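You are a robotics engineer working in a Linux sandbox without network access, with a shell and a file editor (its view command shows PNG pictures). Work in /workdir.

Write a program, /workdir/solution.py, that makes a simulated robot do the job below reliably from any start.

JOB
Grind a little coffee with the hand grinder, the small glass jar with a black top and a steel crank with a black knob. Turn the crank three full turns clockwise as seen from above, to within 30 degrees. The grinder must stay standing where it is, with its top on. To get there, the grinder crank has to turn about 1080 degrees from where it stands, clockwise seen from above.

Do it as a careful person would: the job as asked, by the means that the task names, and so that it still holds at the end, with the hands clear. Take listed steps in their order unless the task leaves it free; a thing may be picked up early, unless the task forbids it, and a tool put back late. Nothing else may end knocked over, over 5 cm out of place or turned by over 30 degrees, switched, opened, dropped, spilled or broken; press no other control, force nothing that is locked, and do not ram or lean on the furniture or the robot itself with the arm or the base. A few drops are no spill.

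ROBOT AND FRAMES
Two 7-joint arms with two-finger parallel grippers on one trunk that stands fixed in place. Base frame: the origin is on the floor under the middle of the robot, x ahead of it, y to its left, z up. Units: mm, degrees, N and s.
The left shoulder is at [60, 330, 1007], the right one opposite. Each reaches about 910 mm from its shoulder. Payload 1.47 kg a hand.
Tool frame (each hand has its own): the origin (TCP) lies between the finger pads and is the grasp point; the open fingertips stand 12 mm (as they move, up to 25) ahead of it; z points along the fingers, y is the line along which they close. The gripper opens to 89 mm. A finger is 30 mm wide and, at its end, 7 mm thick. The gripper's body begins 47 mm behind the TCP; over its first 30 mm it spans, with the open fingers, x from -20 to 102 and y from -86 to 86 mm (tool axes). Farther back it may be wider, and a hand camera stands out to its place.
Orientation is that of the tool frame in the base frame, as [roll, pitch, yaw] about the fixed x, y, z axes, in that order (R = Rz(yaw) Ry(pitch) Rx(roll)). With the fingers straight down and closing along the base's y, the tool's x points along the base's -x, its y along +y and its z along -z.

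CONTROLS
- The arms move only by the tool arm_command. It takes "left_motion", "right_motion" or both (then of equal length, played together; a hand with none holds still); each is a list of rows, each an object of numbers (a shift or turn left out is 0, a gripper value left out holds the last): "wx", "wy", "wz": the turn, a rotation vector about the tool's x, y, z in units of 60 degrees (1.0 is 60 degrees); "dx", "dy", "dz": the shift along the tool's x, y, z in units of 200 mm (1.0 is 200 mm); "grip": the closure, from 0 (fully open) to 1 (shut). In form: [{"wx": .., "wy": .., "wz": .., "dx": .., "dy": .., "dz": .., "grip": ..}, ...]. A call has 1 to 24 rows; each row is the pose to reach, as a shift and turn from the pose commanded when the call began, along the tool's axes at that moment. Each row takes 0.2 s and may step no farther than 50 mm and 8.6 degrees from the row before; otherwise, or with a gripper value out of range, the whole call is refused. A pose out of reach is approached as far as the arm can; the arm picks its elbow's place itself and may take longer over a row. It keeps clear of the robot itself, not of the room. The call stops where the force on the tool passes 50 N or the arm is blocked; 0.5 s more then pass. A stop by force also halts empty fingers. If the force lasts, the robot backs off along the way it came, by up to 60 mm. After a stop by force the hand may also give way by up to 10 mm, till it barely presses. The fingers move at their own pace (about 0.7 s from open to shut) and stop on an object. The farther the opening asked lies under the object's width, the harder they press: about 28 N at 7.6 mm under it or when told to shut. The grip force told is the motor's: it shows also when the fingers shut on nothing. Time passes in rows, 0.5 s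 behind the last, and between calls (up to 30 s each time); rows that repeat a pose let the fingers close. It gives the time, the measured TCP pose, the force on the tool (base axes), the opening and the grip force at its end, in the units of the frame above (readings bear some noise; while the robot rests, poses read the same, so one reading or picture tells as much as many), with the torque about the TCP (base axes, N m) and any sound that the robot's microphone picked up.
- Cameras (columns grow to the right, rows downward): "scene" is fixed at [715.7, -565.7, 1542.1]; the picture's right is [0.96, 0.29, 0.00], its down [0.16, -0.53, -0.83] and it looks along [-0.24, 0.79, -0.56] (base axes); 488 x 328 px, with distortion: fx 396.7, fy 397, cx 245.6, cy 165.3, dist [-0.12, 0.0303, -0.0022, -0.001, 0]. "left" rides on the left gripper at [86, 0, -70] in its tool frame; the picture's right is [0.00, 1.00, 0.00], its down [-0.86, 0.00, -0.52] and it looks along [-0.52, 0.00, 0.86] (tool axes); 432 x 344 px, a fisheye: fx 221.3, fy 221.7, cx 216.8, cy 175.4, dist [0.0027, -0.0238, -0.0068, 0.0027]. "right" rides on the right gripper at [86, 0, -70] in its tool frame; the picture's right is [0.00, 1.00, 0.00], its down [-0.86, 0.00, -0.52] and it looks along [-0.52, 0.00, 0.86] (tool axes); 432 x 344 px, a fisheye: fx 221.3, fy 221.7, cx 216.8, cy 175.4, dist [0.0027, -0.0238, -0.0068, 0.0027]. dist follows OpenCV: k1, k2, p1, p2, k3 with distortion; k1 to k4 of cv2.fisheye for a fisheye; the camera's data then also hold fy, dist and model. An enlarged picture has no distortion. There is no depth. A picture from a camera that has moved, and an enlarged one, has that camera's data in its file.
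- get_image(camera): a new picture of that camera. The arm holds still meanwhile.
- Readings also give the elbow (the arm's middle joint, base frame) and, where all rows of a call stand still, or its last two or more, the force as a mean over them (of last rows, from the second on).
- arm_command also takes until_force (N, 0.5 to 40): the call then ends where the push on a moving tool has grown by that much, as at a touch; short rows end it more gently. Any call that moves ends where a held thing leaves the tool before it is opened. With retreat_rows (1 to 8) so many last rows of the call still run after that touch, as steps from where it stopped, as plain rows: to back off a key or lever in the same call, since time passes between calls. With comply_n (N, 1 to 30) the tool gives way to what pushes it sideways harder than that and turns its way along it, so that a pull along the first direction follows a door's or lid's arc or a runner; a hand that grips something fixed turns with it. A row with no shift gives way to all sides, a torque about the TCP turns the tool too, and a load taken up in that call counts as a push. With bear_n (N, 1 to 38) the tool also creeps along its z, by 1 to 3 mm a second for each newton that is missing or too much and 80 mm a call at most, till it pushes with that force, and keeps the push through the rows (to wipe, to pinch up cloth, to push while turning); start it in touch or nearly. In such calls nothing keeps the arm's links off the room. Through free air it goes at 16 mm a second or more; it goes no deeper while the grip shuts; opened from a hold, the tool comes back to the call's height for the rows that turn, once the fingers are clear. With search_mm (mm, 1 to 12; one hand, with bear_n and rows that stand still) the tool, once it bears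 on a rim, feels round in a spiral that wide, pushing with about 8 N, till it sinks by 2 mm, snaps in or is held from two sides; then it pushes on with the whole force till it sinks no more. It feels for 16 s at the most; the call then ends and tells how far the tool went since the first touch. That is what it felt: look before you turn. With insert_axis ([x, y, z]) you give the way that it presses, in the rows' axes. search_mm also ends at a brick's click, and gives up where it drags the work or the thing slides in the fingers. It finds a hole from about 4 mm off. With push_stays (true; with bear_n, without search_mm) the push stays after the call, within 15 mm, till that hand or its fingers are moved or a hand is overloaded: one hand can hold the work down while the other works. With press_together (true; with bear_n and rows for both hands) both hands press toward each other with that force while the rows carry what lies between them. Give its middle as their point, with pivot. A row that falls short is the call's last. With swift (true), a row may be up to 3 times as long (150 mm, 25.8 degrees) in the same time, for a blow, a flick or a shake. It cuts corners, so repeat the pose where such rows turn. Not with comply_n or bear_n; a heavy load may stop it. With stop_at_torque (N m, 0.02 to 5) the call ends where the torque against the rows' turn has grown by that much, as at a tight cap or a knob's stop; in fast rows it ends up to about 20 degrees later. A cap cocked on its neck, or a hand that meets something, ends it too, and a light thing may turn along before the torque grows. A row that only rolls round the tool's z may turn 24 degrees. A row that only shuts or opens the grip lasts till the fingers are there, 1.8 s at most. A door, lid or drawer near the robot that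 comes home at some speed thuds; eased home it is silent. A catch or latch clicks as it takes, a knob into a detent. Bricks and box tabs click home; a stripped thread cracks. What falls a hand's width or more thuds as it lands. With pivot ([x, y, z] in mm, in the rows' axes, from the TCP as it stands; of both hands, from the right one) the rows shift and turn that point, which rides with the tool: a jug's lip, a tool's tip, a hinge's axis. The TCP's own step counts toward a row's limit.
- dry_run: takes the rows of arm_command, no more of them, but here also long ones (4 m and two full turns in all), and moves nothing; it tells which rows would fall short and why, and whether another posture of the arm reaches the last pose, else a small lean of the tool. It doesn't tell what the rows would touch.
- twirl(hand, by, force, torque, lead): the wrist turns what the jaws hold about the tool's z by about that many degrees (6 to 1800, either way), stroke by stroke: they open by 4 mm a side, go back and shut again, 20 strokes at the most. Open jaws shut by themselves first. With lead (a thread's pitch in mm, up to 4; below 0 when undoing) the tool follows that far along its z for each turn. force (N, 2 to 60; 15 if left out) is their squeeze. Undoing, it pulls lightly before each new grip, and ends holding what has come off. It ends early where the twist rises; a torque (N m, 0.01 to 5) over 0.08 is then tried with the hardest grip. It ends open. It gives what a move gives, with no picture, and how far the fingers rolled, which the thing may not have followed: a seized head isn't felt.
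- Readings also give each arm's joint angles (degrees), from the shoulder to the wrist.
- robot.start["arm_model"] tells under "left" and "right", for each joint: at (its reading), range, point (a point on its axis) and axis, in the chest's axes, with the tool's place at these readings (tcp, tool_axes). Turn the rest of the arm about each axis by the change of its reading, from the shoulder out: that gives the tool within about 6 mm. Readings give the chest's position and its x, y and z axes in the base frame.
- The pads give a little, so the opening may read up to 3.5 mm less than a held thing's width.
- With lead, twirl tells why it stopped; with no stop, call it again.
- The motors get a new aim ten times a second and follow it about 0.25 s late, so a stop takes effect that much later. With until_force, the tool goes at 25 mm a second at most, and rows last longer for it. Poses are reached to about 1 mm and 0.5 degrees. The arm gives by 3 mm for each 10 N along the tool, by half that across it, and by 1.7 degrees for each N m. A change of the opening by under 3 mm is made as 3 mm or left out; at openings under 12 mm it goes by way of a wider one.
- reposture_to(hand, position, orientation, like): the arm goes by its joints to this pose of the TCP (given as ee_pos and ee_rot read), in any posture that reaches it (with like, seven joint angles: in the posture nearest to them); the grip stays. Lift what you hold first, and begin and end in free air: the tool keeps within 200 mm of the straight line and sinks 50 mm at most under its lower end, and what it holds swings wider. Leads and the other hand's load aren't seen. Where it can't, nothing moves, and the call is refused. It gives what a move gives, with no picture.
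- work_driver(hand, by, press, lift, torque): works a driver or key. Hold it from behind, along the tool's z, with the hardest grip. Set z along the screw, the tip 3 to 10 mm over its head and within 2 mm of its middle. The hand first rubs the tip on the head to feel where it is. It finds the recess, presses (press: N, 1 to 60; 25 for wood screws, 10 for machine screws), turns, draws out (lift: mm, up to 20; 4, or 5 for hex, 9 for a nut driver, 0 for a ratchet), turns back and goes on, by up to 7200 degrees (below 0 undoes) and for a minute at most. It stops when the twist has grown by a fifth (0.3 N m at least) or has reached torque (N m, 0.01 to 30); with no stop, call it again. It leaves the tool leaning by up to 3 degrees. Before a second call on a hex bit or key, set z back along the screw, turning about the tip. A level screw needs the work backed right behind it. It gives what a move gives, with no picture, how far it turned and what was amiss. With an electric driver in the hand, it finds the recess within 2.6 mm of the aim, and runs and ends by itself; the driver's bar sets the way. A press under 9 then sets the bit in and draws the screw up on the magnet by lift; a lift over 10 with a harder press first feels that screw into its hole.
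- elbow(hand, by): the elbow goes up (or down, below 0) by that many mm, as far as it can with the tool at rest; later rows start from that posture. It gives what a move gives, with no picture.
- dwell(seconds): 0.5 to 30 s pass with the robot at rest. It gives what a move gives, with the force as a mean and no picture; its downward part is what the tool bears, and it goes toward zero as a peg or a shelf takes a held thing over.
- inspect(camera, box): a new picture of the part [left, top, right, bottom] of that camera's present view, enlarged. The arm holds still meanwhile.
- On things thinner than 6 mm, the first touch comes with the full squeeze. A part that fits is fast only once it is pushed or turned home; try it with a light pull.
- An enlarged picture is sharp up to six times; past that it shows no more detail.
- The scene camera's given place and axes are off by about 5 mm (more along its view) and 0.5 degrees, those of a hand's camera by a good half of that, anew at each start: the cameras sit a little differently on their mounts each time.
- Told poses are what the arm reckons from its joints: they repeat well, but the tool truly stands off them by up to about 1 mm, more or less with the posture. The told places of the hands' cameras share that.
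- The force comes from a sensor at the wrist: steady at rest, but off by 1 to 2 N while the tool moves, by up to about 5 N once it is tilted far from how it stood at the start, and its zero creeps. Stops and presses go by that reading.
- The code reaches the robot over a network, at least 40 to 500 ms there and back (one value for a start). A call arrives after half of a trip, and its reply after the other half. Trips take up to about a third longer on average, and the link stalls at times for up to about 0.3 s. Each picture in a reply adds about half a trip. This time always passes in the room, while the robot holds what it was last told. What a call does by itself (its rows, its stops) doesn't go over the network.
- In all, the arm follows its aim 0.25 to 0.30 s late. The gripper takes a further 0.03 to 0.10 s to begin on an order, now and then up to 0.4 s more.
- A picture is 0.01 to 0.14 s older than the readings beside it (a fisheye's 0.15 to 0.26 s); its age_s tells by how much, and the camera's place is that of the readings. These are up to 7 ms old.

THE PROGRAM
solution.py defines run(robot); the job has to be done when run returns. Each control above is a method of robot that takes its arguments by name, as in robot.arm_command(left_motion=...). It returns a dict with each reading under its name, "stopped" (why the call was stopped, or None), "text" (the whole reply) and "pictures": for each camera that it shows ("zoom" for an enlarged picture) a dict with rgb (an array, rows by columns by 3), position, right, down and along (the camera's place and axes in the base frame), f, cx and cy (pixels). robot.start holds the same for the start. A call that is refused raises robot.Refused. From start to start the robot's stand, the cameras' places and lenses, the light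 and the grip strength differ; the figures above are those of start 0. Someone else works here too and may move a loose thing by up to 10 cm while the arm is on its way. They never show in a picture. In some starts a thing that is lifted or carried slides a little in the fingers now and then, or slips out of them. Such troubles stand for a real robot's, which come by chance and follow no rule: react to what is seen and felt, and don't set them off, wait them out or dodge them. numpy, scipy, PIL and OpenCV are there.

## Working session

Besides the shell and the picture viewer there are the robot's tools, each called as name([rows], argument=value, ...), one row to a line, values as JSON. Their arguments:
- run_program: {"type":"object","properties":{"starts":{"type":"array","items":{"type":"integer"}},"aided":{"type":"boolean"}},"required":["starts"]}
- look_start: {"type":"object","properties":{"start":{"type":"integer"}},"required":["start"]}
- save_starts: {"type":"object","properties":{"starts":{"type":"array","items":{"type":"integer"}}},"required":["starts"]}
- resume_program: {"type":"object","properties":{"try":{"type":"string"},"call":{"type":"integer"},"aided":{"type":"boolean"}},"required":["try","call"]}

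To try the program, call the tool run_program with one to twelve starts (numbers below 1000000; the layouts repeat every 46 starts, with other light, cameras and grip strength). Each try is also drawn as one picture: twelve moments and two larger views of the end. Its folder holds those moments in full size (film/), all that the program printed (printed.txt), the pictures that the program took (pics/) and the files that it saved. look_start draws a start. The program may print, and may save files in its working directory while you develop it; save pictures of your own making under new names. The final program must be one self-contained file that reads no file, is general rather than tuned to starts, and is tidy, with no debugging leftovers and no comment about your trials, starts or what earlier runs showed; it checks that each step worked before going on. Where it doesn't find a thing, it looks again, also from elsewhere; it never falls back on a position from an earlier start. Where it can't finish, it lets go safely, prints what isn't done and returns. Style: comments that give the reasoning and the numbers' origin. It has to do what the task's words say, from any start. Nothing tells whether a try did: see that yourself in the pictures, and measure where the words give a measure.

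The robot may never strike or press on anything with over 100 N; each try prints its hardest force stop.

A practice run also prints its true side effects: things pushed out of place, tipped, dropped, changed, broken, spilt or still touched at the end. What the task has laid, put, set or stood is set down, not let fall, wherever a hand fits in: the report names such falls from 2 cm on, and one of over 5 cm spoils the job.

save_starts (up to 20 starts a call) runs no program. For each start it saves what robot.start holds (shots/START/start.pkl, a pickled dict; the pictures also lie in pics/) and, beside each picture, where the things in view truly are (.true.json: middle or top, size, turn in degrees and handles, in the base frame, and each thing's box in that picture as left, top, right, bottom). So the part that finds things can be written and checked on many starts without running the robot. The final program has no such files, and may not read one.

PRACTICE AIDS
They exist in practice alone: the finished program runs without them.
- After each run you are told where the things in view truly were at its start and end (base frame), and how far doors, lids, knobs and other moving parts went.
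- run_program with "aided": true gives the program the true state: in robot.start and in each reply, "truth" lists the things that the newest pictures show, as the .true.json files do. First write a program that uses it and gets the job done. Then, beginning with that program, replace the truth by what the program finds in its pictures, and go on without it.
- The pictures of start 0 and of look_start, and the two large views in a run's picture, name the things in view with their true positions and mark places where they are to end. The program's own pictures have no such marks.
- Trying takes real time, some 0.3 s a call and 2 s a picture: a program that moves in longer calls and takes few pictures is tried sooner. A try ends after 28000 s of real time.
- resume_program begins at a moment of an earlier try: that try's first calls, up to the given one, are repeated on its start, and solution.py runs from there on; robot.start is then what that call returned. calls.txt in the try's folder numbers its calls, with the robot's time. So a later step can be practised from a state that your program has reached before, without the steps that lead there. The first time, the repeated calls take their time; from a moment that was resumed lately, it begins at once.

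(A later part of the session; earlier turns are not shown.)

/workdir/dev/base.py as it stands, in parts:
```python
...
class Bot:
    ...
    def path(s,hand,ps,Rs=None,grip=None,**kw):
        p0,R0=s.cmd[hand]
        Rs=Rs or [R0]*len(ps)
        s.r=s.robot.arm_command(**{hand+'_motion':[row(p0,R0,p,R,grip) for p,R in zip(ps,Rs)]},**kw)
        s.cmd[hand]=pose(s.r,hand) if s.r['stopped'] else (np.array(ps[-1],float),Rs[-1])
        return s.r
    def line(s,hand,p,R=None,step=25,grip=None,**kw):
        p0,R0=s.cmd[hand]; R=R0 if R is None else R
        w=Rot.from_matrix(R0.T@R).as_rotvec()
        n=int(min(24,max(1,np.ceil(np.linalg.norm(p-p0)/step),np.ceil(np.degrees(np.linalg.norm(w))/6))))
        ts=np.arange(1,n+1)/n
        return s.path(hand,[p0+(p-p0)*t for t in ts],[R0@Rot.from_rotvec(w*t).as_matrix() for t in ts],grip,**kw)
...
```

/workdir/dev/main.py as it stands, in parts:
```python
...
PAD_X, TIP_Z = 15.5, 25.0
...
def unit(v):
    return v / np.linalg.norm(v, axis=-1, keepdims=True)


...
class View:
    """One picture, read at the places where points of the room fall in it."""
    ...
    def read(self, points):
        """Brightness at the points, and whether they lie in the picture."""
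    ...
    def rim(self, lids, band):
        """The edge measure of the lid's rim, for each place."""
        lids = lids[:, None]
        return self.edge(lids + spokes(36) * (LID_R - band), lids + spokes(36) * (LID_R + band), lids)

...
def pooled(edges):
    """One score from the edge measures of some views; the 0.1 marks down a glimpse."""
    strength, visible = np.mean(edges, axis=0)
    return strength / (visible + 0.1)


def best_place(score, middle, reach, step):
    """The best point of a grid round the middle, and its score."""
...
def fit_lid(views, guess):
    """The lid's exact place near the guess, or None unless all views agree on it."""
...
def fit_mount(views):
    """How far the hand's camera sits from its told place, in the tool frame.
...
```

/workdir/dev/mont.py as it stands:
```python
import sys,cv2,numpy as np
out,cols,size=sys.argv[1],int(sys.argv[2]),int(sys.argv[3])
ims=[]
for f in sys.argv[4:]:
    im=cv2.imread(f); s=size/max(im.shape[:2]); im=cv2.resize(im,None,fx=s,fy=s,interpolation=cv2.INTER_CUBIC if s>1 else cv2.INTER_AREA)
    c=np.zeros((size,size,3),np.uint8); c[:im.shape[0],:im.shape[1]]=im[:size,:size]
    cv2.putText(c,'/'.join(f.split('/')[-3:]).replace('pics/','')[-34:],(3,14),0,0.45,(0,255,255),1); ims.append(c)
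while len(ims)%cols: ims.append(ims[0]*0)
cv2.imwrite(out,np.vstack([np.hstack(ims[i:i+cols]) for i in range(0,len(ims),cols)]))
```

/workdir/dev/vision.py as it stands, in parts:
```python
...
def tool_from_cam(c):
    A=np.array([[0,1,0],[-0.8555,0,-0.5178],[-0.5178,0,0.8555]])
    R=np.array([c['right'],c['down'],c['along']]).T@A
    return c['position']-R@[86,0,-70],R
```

```bash
cd /workdir; cut -c1-260 runs/011_start9/printed.txt; ls runs/011_start9/pics; python dev/mont.py /tmp/m.png 3 500 $(ls runs/011_start9/pics/*.png | tail -6)
```

```text
dict_keys(['stopped', 'text', 'time', 'left_ee_pos', 'left_ee_rot', 'left_force', 'left_wrist_torque', 'left_opening', 'left_grasp_force', 'left_joint angles', 'left_elbow', 'right_ee_pos', 'right_ee_rot', 'right_force', 'right_wrist_torque', 'right_opening', 
[{'name': 'grinder crank', 'centre': [775.0, 5.0, 963.0], 'handles': [[787.0, -4.0, 969.0]], 'moves': 'turns', 'axis': [0.0, 0.0, 1.0], 'pivot': [720.0, 50.0, 941.0], 'now': -1075.8, 'shut_open': [0.0, 360.0]}, {'name': 'coffee grinder', 'centre': [720.0, 50.0
time: 123.1
left_ee_pos: [795.0, 15.4, 994.7]
left_ee_rot: [179.5, -45.4, -22.5]
left_force: [-0.3, -0.2, 0.0]
left_mean force: [-0.3, -0.14, -0.06]
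left_wrist_torque: [0.0, -0.07, 0.02]
left_opening: 0.0
left_grasp_force: 21.8
left_joint angles: [41.0, 43.2, -24.7, 74.4, 34.2, 21.9, -20.2]
left_elbow: [252.1, 191.9, 1187.9]
right_ee_pos: [303.1, -255.9, 1267.7]
right_ee_rot: [180.0, -0.1, 179.9]
right_force: [0.3, -0.3, 0.4]
right_mean force: [0.21, -0.14, 0.42]
right_wrist_torque: [0.04, 0.04, 0.01]
right_opening: 89.0
right_grasp_force: 0.1
right_joint angles: [35.6, -28.8, -9.7, 91.0, -5.2, 117.4, -155.3]
right_elbow: [-13.1, -393.0, 1288.9]
chest position: [-0.1, -0.1, 1006.9]
chest axes: [[1.0, 0.0, 0.0], [0.0, 1.0, 0.0], [0.0, 0.0, 1.0]]
end of push [{'name': 'grinder crank', 'centre': [775.0, 5.0, 963.0], 'handles': [[787.0, -4.0, 969.0]], 'moves': 'turns', 'axis': [0.0, 0.0, 1.0], 'pivot': [720.0, 50.0, 941.0], 'now': -1075.9, 'shut_open': [0.0, 360.0]}, {'name': 'coffee grinder', 'centre': 
[795.   15.4 994.7] [795.6  17.  992.6]
backed off [{'name': 'grinder crank', 'centre': [783.0, 18.0, 963.0], 'handles': [[797.0, 11.0, 969.0]], 'moves': 'turns', 'axis': [0.0, 0.0, 1.0], 'pivot': [720.0, 50.0, 941.0], 'now': -1063.6, 'shut_open': [0.0, 360.0]}, {'name': 'coffee grinder', 'centre': 
lifted [{'name': 'grinder crank', 'centre': [783.0, 18.0, 963.0], 'handles': [[797.0, 11.0, 969.0]], 'moves': 'turns', 'axis': [0.0, 0.0, 1.0], 'pivot': [720.0, 50.0, 941.0], 'now': -1063.6, 'shut_open': [0.0, 360.0]}, {'name': 'coffee grinder', 'centre': [720
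077_left.json
077_left.png
079_left.json
079_left.png
080_zoom.json
080_zoom.png
083_left.json
083_left.png
084_zoom.json
084_zoom.png
086_left.json
086_left.png
087_zoom.json
087_zoom.png
```

View /tmp/m.png

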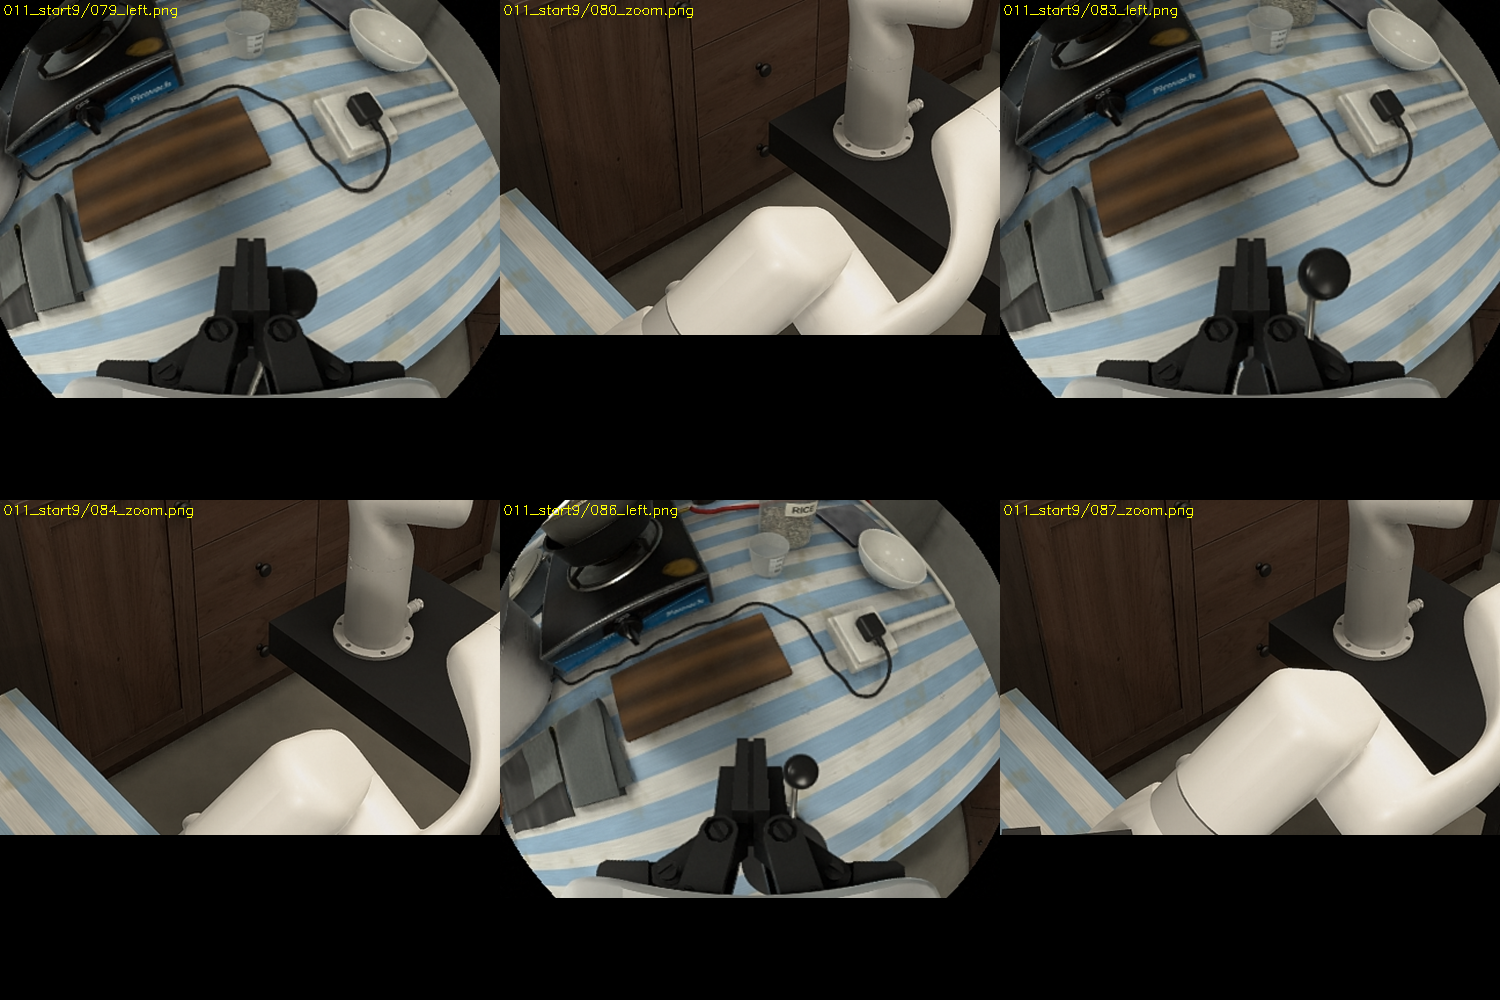

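```bash
cd /workdir; cat /tmp/t7.py; cat runs/009_start9/pics/006_left.json; python - <<'EOF'
import cv2,glob,numpy as np
ims=[]
for s in (1,3,5,6,7,9):
    f=sorted(glob.glob(f'/workdir/runs/009_start{s}/pics/*_left.png'))[3]
    im=cv2.imread(f)[190:344,40:392]
    im=(255*(im/255.)**0.6).astype(np.uint8)
    ims.append(cv2.resize(im,None,fx=2.2,fy=2.2,interpolation=cv2.INTER_CUBIC))
cv2.imwrite('/tmp/m.png',np.vstack([np.hstack(ims[i:i+2]) for i in (0,2,4)]))
EOF
```

```text
import sys,glob,pickle,time,json; sys.path.insert(0,'dev')
from main import *
from vision import tool_from_cam
np.set_printoptions(precision=1,suppress=True,linewidth=220)
E=[]
for f in sorted(glob.glob('runs/008*/data.pkl')):
    data=dict(pickle.load(open(f,'rb')))
    V={k:View(r['pictures']['left'],tool_from_cam(r['pictures']['left'])) for k,r in data.items()}
    def tr(k):
        t=[t for t in data[k]['truth'] if 'crank' in t['name']][0]
        return np.array(t['pivot'])-[0,0,10.], -42.2+t['now']
    views=[V['look%d'%i] for i in range(3)]; P,a=tr('look2')
    l1=fit_lid(views[:1],P+[8,-6,-11])
    m=fit_mount(views)
    for v in V.values(): v.eye+=v.tool[1]@m
    l=fit_lid(views,P+[8,-6,-11]); E.append(l-P)
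    out=[]
    for k in V:
        if k[:3] in('lap','hov','dow'):
            a=tr(k)[1]; near=l+np.concatenate([spokes(8)*r for r in (0,2.5,5)])
            e1=V[k].rim(near,3.); e2=V[k].knob(l,a+np.arange(-12.,13))
            out.append('%d:%s/%s'%(wrapped(a+23),*['%.2f(%.1f)'%(pooled([e]).max(),np.median(e[1])) if np.median(e[1])>=.3 else '-' for e in (e1,e2)]))
    print(f[5:16],l1-P,m,l-P,fit_crank(views,l),'\n    ',' '.join(out[:8]))
print(np.mean(E,0),np.std(E,0))
{"position": [605.5, 94.7, 1227.8], "right": [-0.396, -0.9183, -0.0], "down": [-0.8917, 0.3845, -0.239], "along": [0.2195, -0.0946, -0.971], "f": 221.3, "cx": 216.8, "cy": 175.4, "fy": 221.7, "dist": [0.0027, -0.0238, -0.0068, 0.0027], "model": "fisheye", "age_s": 0.172}
```

View /tmp/m.png

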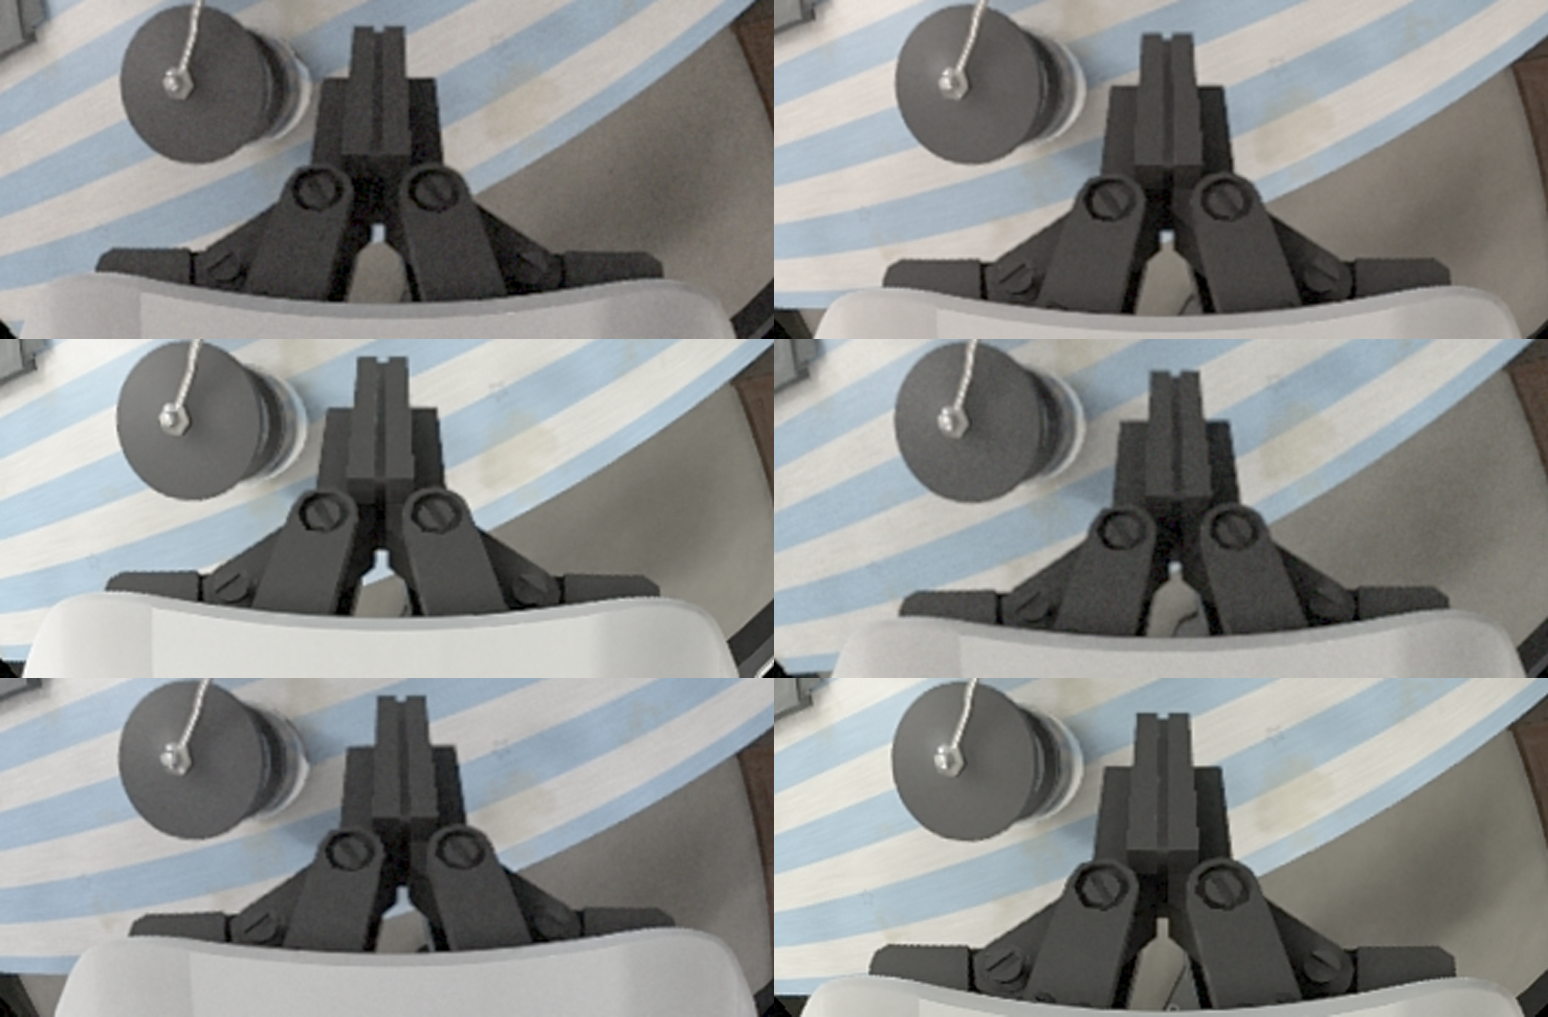

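```bash
cd /workdir; grep -n "def tool_from_cam" -A10 dev/vision.py; cat > /tmp/c1.py <<'EOF'
import sys,glob,pickle,json; sys.path.insert(0,'dev')
from main import *
from vision import tool_from_cam
np.set_printoptions(precision=1,suppress=True,linewidth=220)
LAY={0:(670,50),1:(720,0),2:(720,100),3:(770,50),4:(720,50)}
def load(f):
    p=json.load(open(f[:-4]+'.json')); p['rgb']=cv2.imread(f)[:,:,::-1].copy(); return p
sets={}
for f in sorted(glob.glob('runs/008*/data.pkl')):
    data=dict(pickle.load(open(f,'rb'))); s=int(f.split('start')[1].split('/')[0])
    sets['008_%d'%s]=(s,[data['look%d'%i]['pictures']['left'] for i in range(3)])
for d in sorted(glob.glob('runs/009*')):
    s=int(d.split('start')[1]); fs=sorted(glob.glob(d+'/pics/*_left.png'))[1:4]
    sets['009_%d'%s]=(s,[load(f) for f in fs])
out={}
for k,(s,pics) in sets.items():
    P=np.array([*LAY[s%5],931.])
    views=[View(p,tool_from_cam(p)) for p in pics]
    l=fit_lid(views,P)
    l,_=best_place(lambda p: pooled([v.rim(p,2.5) for v in views]), l,[1]*3,0.25)
    m=(P-l)@views[1].tool[1]
    print(k,l-P,m,fit_mount(views))
    out[k]=(s,pics,m)
pickle.dump(out,open('/tmp/sets.pkl','wb'))
print(np.mean([o[2] for o in out.values()],0),np.std([o[2] for o in out.values()],0))
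ys,zs=np.meshgrid(np.arange(-75,75,.125),np.arange(32,-52,-.125))
pts=np.stack([ys*0+PAD_X,ys,zs],-1)
acc=[]
for k,(s,pics,m) in out.items():
    v=View(pics[1],tool_from_cam(pics[1])); v.eye+=v.tool[1]@m
    im=v.read(v.tool[0]+pts@v.tool[1].T)[0]; acc.append(im-np.median(im))
im=np.mean(acc,0); im=((im-im.min())/(im.max()-im.min())*255).astype(np.uint8)
im=cv2.cvtColor(im,cv2.COLOR_GRAY2BGR)
for y in range(-70,71,10):
    u=int((y+75)*8); cv2.line(im,(u,0),(u,im.shape[0]),(0,160,0),1); cv2.putText(im,str(y),(u+2,12),0,.4,(0,0,255))
for z in range(-50,31,10):
    u=int((32-z)*8); cv2.line(im,(0,u),(im.shape[1],u),(0,160,0),1); cv2.putText(im,str(z),(2,u-2),0,.4,(0,0,255))
cv2.imwrite('/tmp/m.png',im)
EOF
python /tmp/c1.py
```

```text
121:def tool_from_cam(c):
122-    A=np.array([[0,1,0],[-0.8555,0,-0.5178],[-0.5178,0,0.8555]])
123-    R=np.array([c['right'],c['down'],c['along']]).T@A
124-    return c['position']-R@[86,0,-70],R
008_0 [-0.2  4.  -1.2] [2.2 3.5 0.5] [1.7 3.  1.3]
008_1 [0.8 4.  2. ] [-0.6  3.9  2.2] [0.7 2.5 0.6]
008_10 [-2.2  1.8 -0.2] [2.1 0.7 1.8] [ 2.7 -1.   2. ]
008_12 [ 1.  -3.  -1.2] [-0.5 -2.5 -2.2] [-1.  -3.  -0.7]
008_13 [ 3.8 -0.2 -2.5] [-0.7  1.1 -4.3] [-1.2  1.  -0.9]
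008_14 [ 3.5  1.  -0.5] [-1.6  2.3 -2.4] [-1.9  1.5 -1.5]
008_17 [0.8 3.  1.8] [-1.   3.1  1.4] [0.5 0.5 0.4]
008_18 [-2.  -0.2 -1. ] [ 2.  -1.   0.5] [1.4 0.5 1.1]
008_2 [3.2 2.  1.8] [-2.9  3.  -0.5] [-0.2  3.  -0.2]
008_20 [ 4.2  0.5 -1.5] [-1.5  2.2 -3.6] [-1.7  1.5 -1.3]
008_6 [-1.8 -0.8 -1.8] [ 2.1 -1.4 -0.4] [ 1.7 -2.5  1.3]
008_8 [4.  1.2 2. ] [-3.7  2.6 -0.9] [-1.7  1.5 -1.3]
009_1 [0.5 4.  1.5] [-0.1  3.8  2. ] [0.7 2.5 0.6]
009_3 [-3.   0.   1.2] [ 1.1 -1.1  2.9] [ 1.9 -0.5  1.5]
009_5 [ 1.   1.  -1.5] [ 0.7  1.3 -1.4] [-1.   2.  -0.7]
009_6 [-2.  -1.2 -3.8] [ 3.5 -2.  -1.8] [ 1.9 -2.5  1.5]
009_7 [ 1.5 -4.5 -1.5] [-1.  -3.7 -3.1] [-0.7 -2.5 -0.6]
009_9 [-3.   3.   5.8] [-1.3  1.6  6.9] [2.2 0.5 1.7]
[-0.1  1.  -0.1] [1.9 2.3 2.7]
```

View /tmp/m.png

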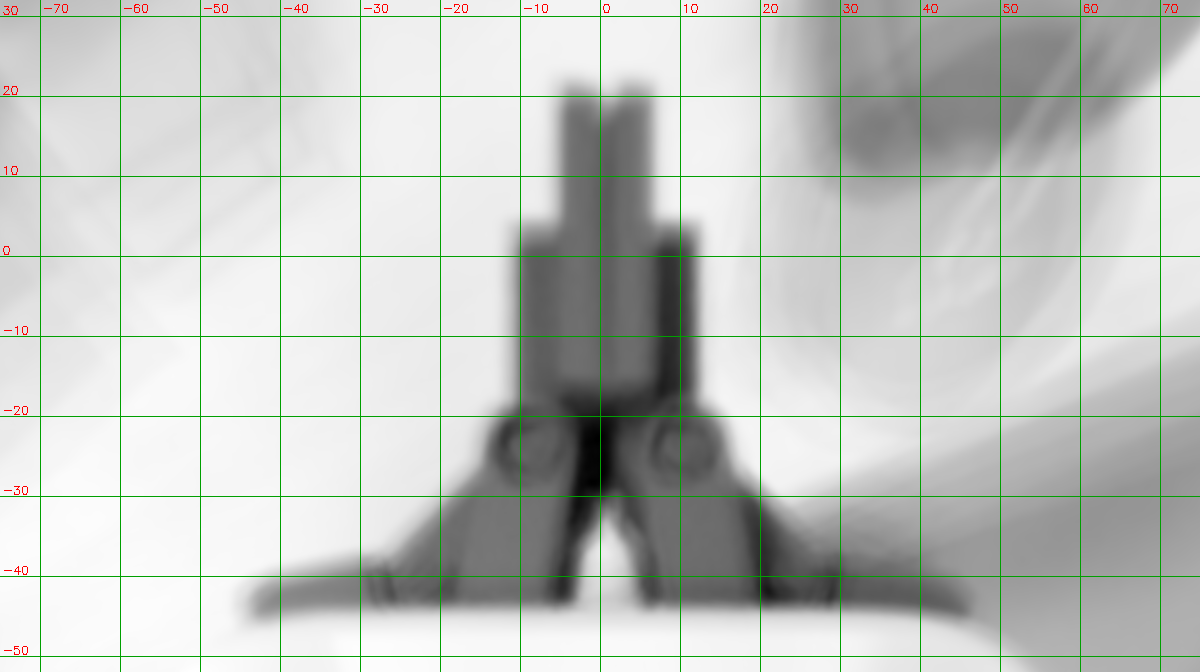

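```bash
cd /workdir; cat > /tmp/c2.py <<'EOF'
import sys,glob,pickle,json,time; sys.path.insert(0,'dev')
from main import *
from vision import tool_from_cam
np.set_printoptions(precision=1,suppress=True,linewidth=220)
LAY={0:(670,50),1:(720,0),2:(720,100),3:(770,50),4:(720,50)}
S=pickle.load(open('/tmp/sets.pkl','rb'))
OUT=np.array(eval(sys.argv[1]),float)
def fit_mount3(views):
    corners=np.array([(PAD_X,y,z) for y,z in OUT])
    sides=np.diff(corners,axis=0)
    on=np.concatenate([corners[:-1]+t*sides for t in (0.3,0.5,0.7)])
    out=np.tile(unit(np.cross((1,0,0),sides)),(3,1))
    on,out=(np.concatenate([v,v*(1,-1,1)]) for v in (on,out))
    def score(shifts,band):
        steps=[]
        for view in views:
            tcp,axes=view.tool
            dark,light=(view.read(tcp+(on+s*out-shifts[:,None])@axes.T)[0] for s in (-band,band))
            steps.append(np.tanh((light-dark)/0.7).mean(1))
        return np.mean(steps,axis=0)
    shift=np.zeros(3)
    for reach,step,band in ((12,1.5,1.5),(2,0.5,0.7)):
        shift,match=best_place(lambda p:score(p,band),shift,[reach]*3,step)
    return shift,match
E=[];D=[];acc=[]
ys,zs=np.meshgrid(np.arange(-60,60,.1),np.arange(28,-50,-.1))
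pts=np.stack([ys*0+PAD_X,ys,zs],-1)
for k,(s,pics,m) in S.items():
    P=np.array([*LAY[s%5],931.])
    views=[View(p,tool_from_cam(p)) for p in pics]
    t=time.time(); f,match=fit_mount3(views); t=time.time()-t
    for v in views: v.eye+=v.tool[1]@f
    l=fit_lid(views,P); l,_=best_place(lambda p: pooled([v.rim(p,2.5) for v in views]), l,[1]*3,0.25)
    E.append(l-P); D.append(f-m)
    print(k,m,f,'%.2f'%match,l-P,'%.1fs'%t)
    v=views[1]; im=v.read(v.tool[0]+pts@v.tool[1].T)[0]; acc.append(im-np.median(im))
print('lid err',np.mean(E,0),np.std(E,0),'fit-m',np.mean(D,0),np.std(D,0))
im=np.mean(acc,0); im=((im-im.min())/(im.max()-im.min())*255).astype(np.uint8)
im=cv2.cvtColor(im,cv2.COLOR_GRAY2BGR)
for y in range(-50,51,10):
    u=int((y+60)*10); cv2.line(im,(u,0),(u,im.shape[0]),(0,160,0),1); cv2.putText(im,str(y),(u+2,12),0,.4,(0,0,255))
for z in range(-40,21,10):
    u=int((28-z)*10); cv2.line(im,(0,u),(im.shape[1],u),(0,160,0),1); cv2.putText(im,str(z),(2,u-2),0,.4,(0,0,255))
for sg in (1,-1): cv2.polylines(im,[np.array([((sg*y+60)*10,(28-z)*10) for y,z in OUT]).round().astype(np.int32)],False,(0,0,255),1)
cv2.imwrite('/tmp/m.png',im)
EOF
python /tmp/c2.py "((1,21.5),(5.8,21.5),(5.8,4),(11.5,4),(11.5,-18),(16,-27),(27,-37.5),(42,-41),(45.5,-44))"
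```

```text
008_0 [2.2 3.5 0.5] [ 2.5  3.  -1. ] 0.72 [-0.5  0.8  1. ] 0.1s
008_1 [-0.6  3.9  2.2] [ 1.   2.5 -0.5] 0.76 [0.  1.5 3. ] 0.1s
008_10 [2.1 0.7 1.8] [ 5. -1. -1.] 0.72 [0.5 1.5 4.2] 0.1s
008_12 [-0.5 -2.5 -2.2] [ 1.  -3.  -3.5] 0.74 [0.2 0.5 2. ] 0.1s
008_13 [-0.7  1.1 -4.3] [ 1.  1. -4.] 0.76 [ 1.5 -0.5  0.8] 0.1s
008_14 [-1.6  2.3 -2.4] [-0.5  1.5 -4. ] 0.73 [0.2 0.8 1.8] 0.1s
008_17 [-1.   3.1  1.4] [0.  0.  0.5] 0.70 [1.  2.8 1.5] 0.1s
008_18 [ 2.  -1.   0.5] [ 3.5  0.5 -2. ] 0.71 [-1.2 -1.   3. ] 0.1s
008_2 [-2.9  3.  -0.5] [ 0.5  3.  -2. ] 0.72 [ 1.2 -0.5  3.5] 0.1s
008_20 [-1.5  2.2 -3.6] [ 0.5  1.5 -4.5] 0.78 [1.  0.2 2. ] 0.1s
008_6 [ 2.1 -1.4 -0.4] [ 4.5 -2.5 -2.5] 0.75 [0.8 0.8 3. ] 0.1s
008_8 [-3.7  2.6 -0.9] [-1.   1.5 -2. ] 0.79 [1.8 0.5 2.2] 0.1s
009_1 [-0.1  3.8  2. ] [ 1.   2.5 -0.5] 0.78 [-0.5  1.5  2.5] 0.1s
009_3 [ 1.1 -1.1  2.9] [ 2.5 -0.5  0.5] 0.78 [-1.  -0.5  2.8] 0.1s
009_5 [ 0.7  1.3 -1.4] [ 1.   1.5 -3.5] 0.79 [-1.2  0.2  1.5] 0.1s
009_6 [ 3.5 -2.  -1.8] [ 4.5 -2.5 -2.5] 0.79 [0.5 0.5 1.2] 0.1s
009_7 [-1.  -3.7 -3.1] [ 1.5 -2.5 -4. ] 0.78 [ 0.8 -1.5  2.2] 0.1s
009_9 [-1.3  1.6  6.9] [1. 0. 3.] 0.77 [-0.2  1.8  4.2] 0.1s
lid err [0.3 0.5 2.4] [0.9 1.  1. ] fit-m [ 1.7 -0.6 -1.7] [0.8 1.1 1. ]
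```

View /tmp/m.png

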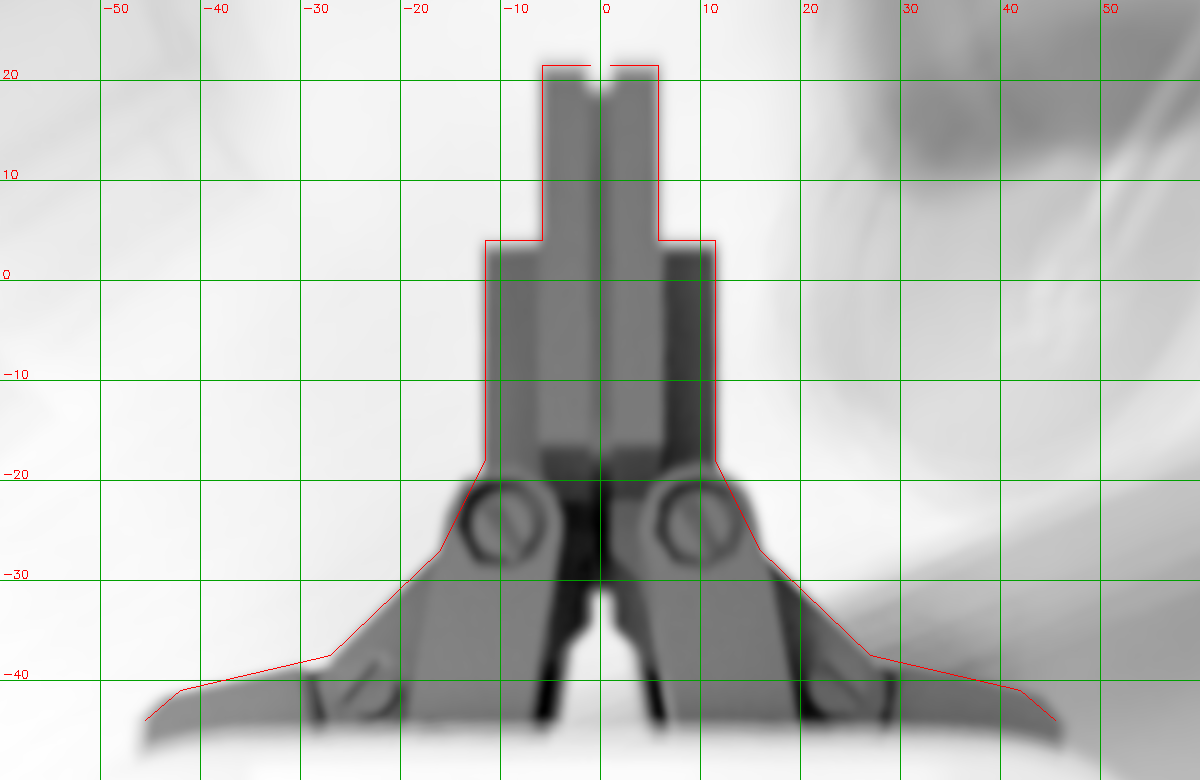

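```bash
cd /workdir; sed -i 's/v=views\[1\]; im=/v=views[1]; v.eye-=v.tool[1]@np.array(eval(sys.argv[2])); im=/' /tmp/c2.py; cat >> /tmp/c2.py <<'EOF'
A=np.mean(acc,0); A=(A+A[:,::-1])/2
corners=OUT; 
for a,b in zip(corners[:-1],corners[1:]):
    n=np.array([-(b-a)[1],(b-a)[0]]); n=n/np.linalg.norm(n); r=[]
    for t in (.3,.5,.7):
        p=a+t*(b-a); ss=np.arange(-2.5,2.5,.05); q=p+ss[:,None]*n
        f=lambda q: map_coordinates(A,[(28-q[:,1])*10,(q[:,0]+60)*10],order=1)
        g=f(q+.7*n)-f(q-.7*n); r.append(ss[g.argmax()])
    print(a,b,n,np.round(r,2).tolist())
EOF
python /tmp/c2.py "((1,21.5),(5.8,21.5),(5.8,4),(11.5,4),(11.5,-18),(16,-27),(27,-37.5),(42,-41),(45.5,-44))" "(1.7,0,-1.7)" | tail -9
```

```text
lid err [0.3 0.5 2.4] [0.9 1.  1. ] fit-m [ 1.7 -0.6 -1.7] [0.8 1.1 1. ]
[ 1.  21.5] [ 5.8 21.5] [-0.  1.] [-0.8, -0.8, -0.9]
[ 5.8 21.5] [5.8 4. ] [1. 0.] [-0.1, -0.1, -0.1]
[5.8 4. ] [11.5  4. ] [-0.  1.] [-0.8, -0.8, -0.8]
[11.5  4. ] [ 11.5 -18. ] [1. 0.] [-0.1, -0.2, -0.1]
[ 11.5 -18. ] [ 16. -27.] [0.9 0.4] [0.75, 0.95, 0.7]
[ 16. -27.] [ 27.  -37.5] [0.7 0.7] [0.05, 0.05, -0.05]
[ 27.  -37.5] [ 42. -41.] [0.2 1. ] [0.4, 0.5, 0.5]
[ 42. -41.] [ 45.5 -44. ] [0.7 0.8] [0.6, 0.45, 0.25]
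```

```bash
cd /workdir; python /tmp/c2.py "((1.5,20.7),(5.7,20.7),(5.7,3.2),(11.4,3.2),(11.4,-17),(16.5,-27.5),(26.3,-36.9),(42,-40.5),(45.8,-43.8))" "(0,0,0)"
```

```text
008_0 [2.2 3.5 0.5] [1.5 3.  0. ] 0.76 [-0.5  0.8 -0.2] 0.1s
008_1 [-0.6  3.9  2.2] [-0.5  2.   1. ] 0.81 [0.2 2.  0.8] 0.1s
008_10 [2.1 0.7 1.8] [ 2.5 -1.   1. ] 0.77 [0.2 1.5 1. ] 0.1s
008_12 [-0.5 -2.5 -2.2] [-0.5 -3.  -2. ] 0.78 [0.2 0.5 0. ] 0.1s
008_13 [-0.7  1.1 -4.3] [-1.   0.5 -2.5] 0.81 [ 1.2  0.  -1.5] 0.1s
008_14 [-1.6  2.3 -2.4] [-2.   1.5 -2.5] 0.77 [ 0.2  0.8 -0.5] 0.1s
008_17 [-1.   3.1  1.4] [-1.5  0.   2. ] 0.74 [ 1.   2.8 -0.5] 0.1s
008_18 [ 2.  -1.   0.5] [ 1.5  0.5 -0.5] 0.76 [-1.5 -1.   0.2] 0.1s
008_2 [-2.9  3.  -0.5] [-1.   3.  -0.5] 0.76 [ 1.2 -0.5  1.5] 0.1s
008_20 [-1.5  2.2 -3.6] [-1.   1.5 -3. ] 0.81 [ 1.   0.2 -0.2] 0.1s
008_6 [ 2.1 -1.4 -0.4] [ 2.  -2.5 -0.5] 0.79 [0.5 1.  0. ] 0.1s
008_8 [-3.7  2.6 -0.9] [-2.5  1.5 -0.5] 0.82 [1.8 0.5 0.2] 0.1s
009_1 [-0.1  3.8  2. ] [-0.5  2.   1. ] 0.83 [-0.2  2.   0.2] 0.1s
009_3 [ 1.1 -1.1  2.9] [ 0.  -0.5  2.5] 0.83 [-1.2 -0.2 -0.5] 0.1s
009_5 [ 0.7  1.3 -1.4] [-1.   1.5 -1.5] 0.85 [-1.2  0.2 -1.5] 0.1s
009_6 [ 3.5 -2.  -1.8] [ 2.  -2.5 -0.5] 0.83 [ 0.2  0.5 -2.2] 0.1s
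009_7 [-1.  -3.7 -3.1] [ 0.  -2.5 -2.5] 0.81 [ 0.8 -1.5  0. ] 0.1s
009_9 [-1.3  1.6  6.9] [-1.5  0.   5. ] 0.82 [-0.5  2.   1. ] 0.1s
lid err [ 0.2  0.6 -0.1] [0.9 1.1 0.9] fit-m [-0.1 -0.7 -0.1] [0.9 1.1 0.9]
[ 1.5 20.7] [ 5.7 20.7] [-0.  1.] [-0.2, -0.2, -0.2]
[ 5.7 20.7] [5.7 3.2] [1. 0.] [-0.0, -0.0, -0.0]
[5.7 3.2] [11.4  3.2] [-0.  1.] [-0.1, -0.1, -0.1]
[11.4  3.2] [ 11.4 -17. ] [1. 0.] [-0.1, -0.1, -0.1]
[ 11.4 -17. ] [ 16.5 -27.5] [0.9 0.4] [0.15, 0.5, 0.35]
[ 16.5 -27.5] [ 26.3 -36.9] [0.7 0.7] [-0.1, -0.05, -0.1]
[ 26.3 -36.9] [ 42.  -40.5] [0.2 1. ] [-0.2, -0.1, -0.1]
[ 42.  -40.5] [ 45.8 -43.8] [0.7 0.8] [0.1, -0.0, -0.25]
```

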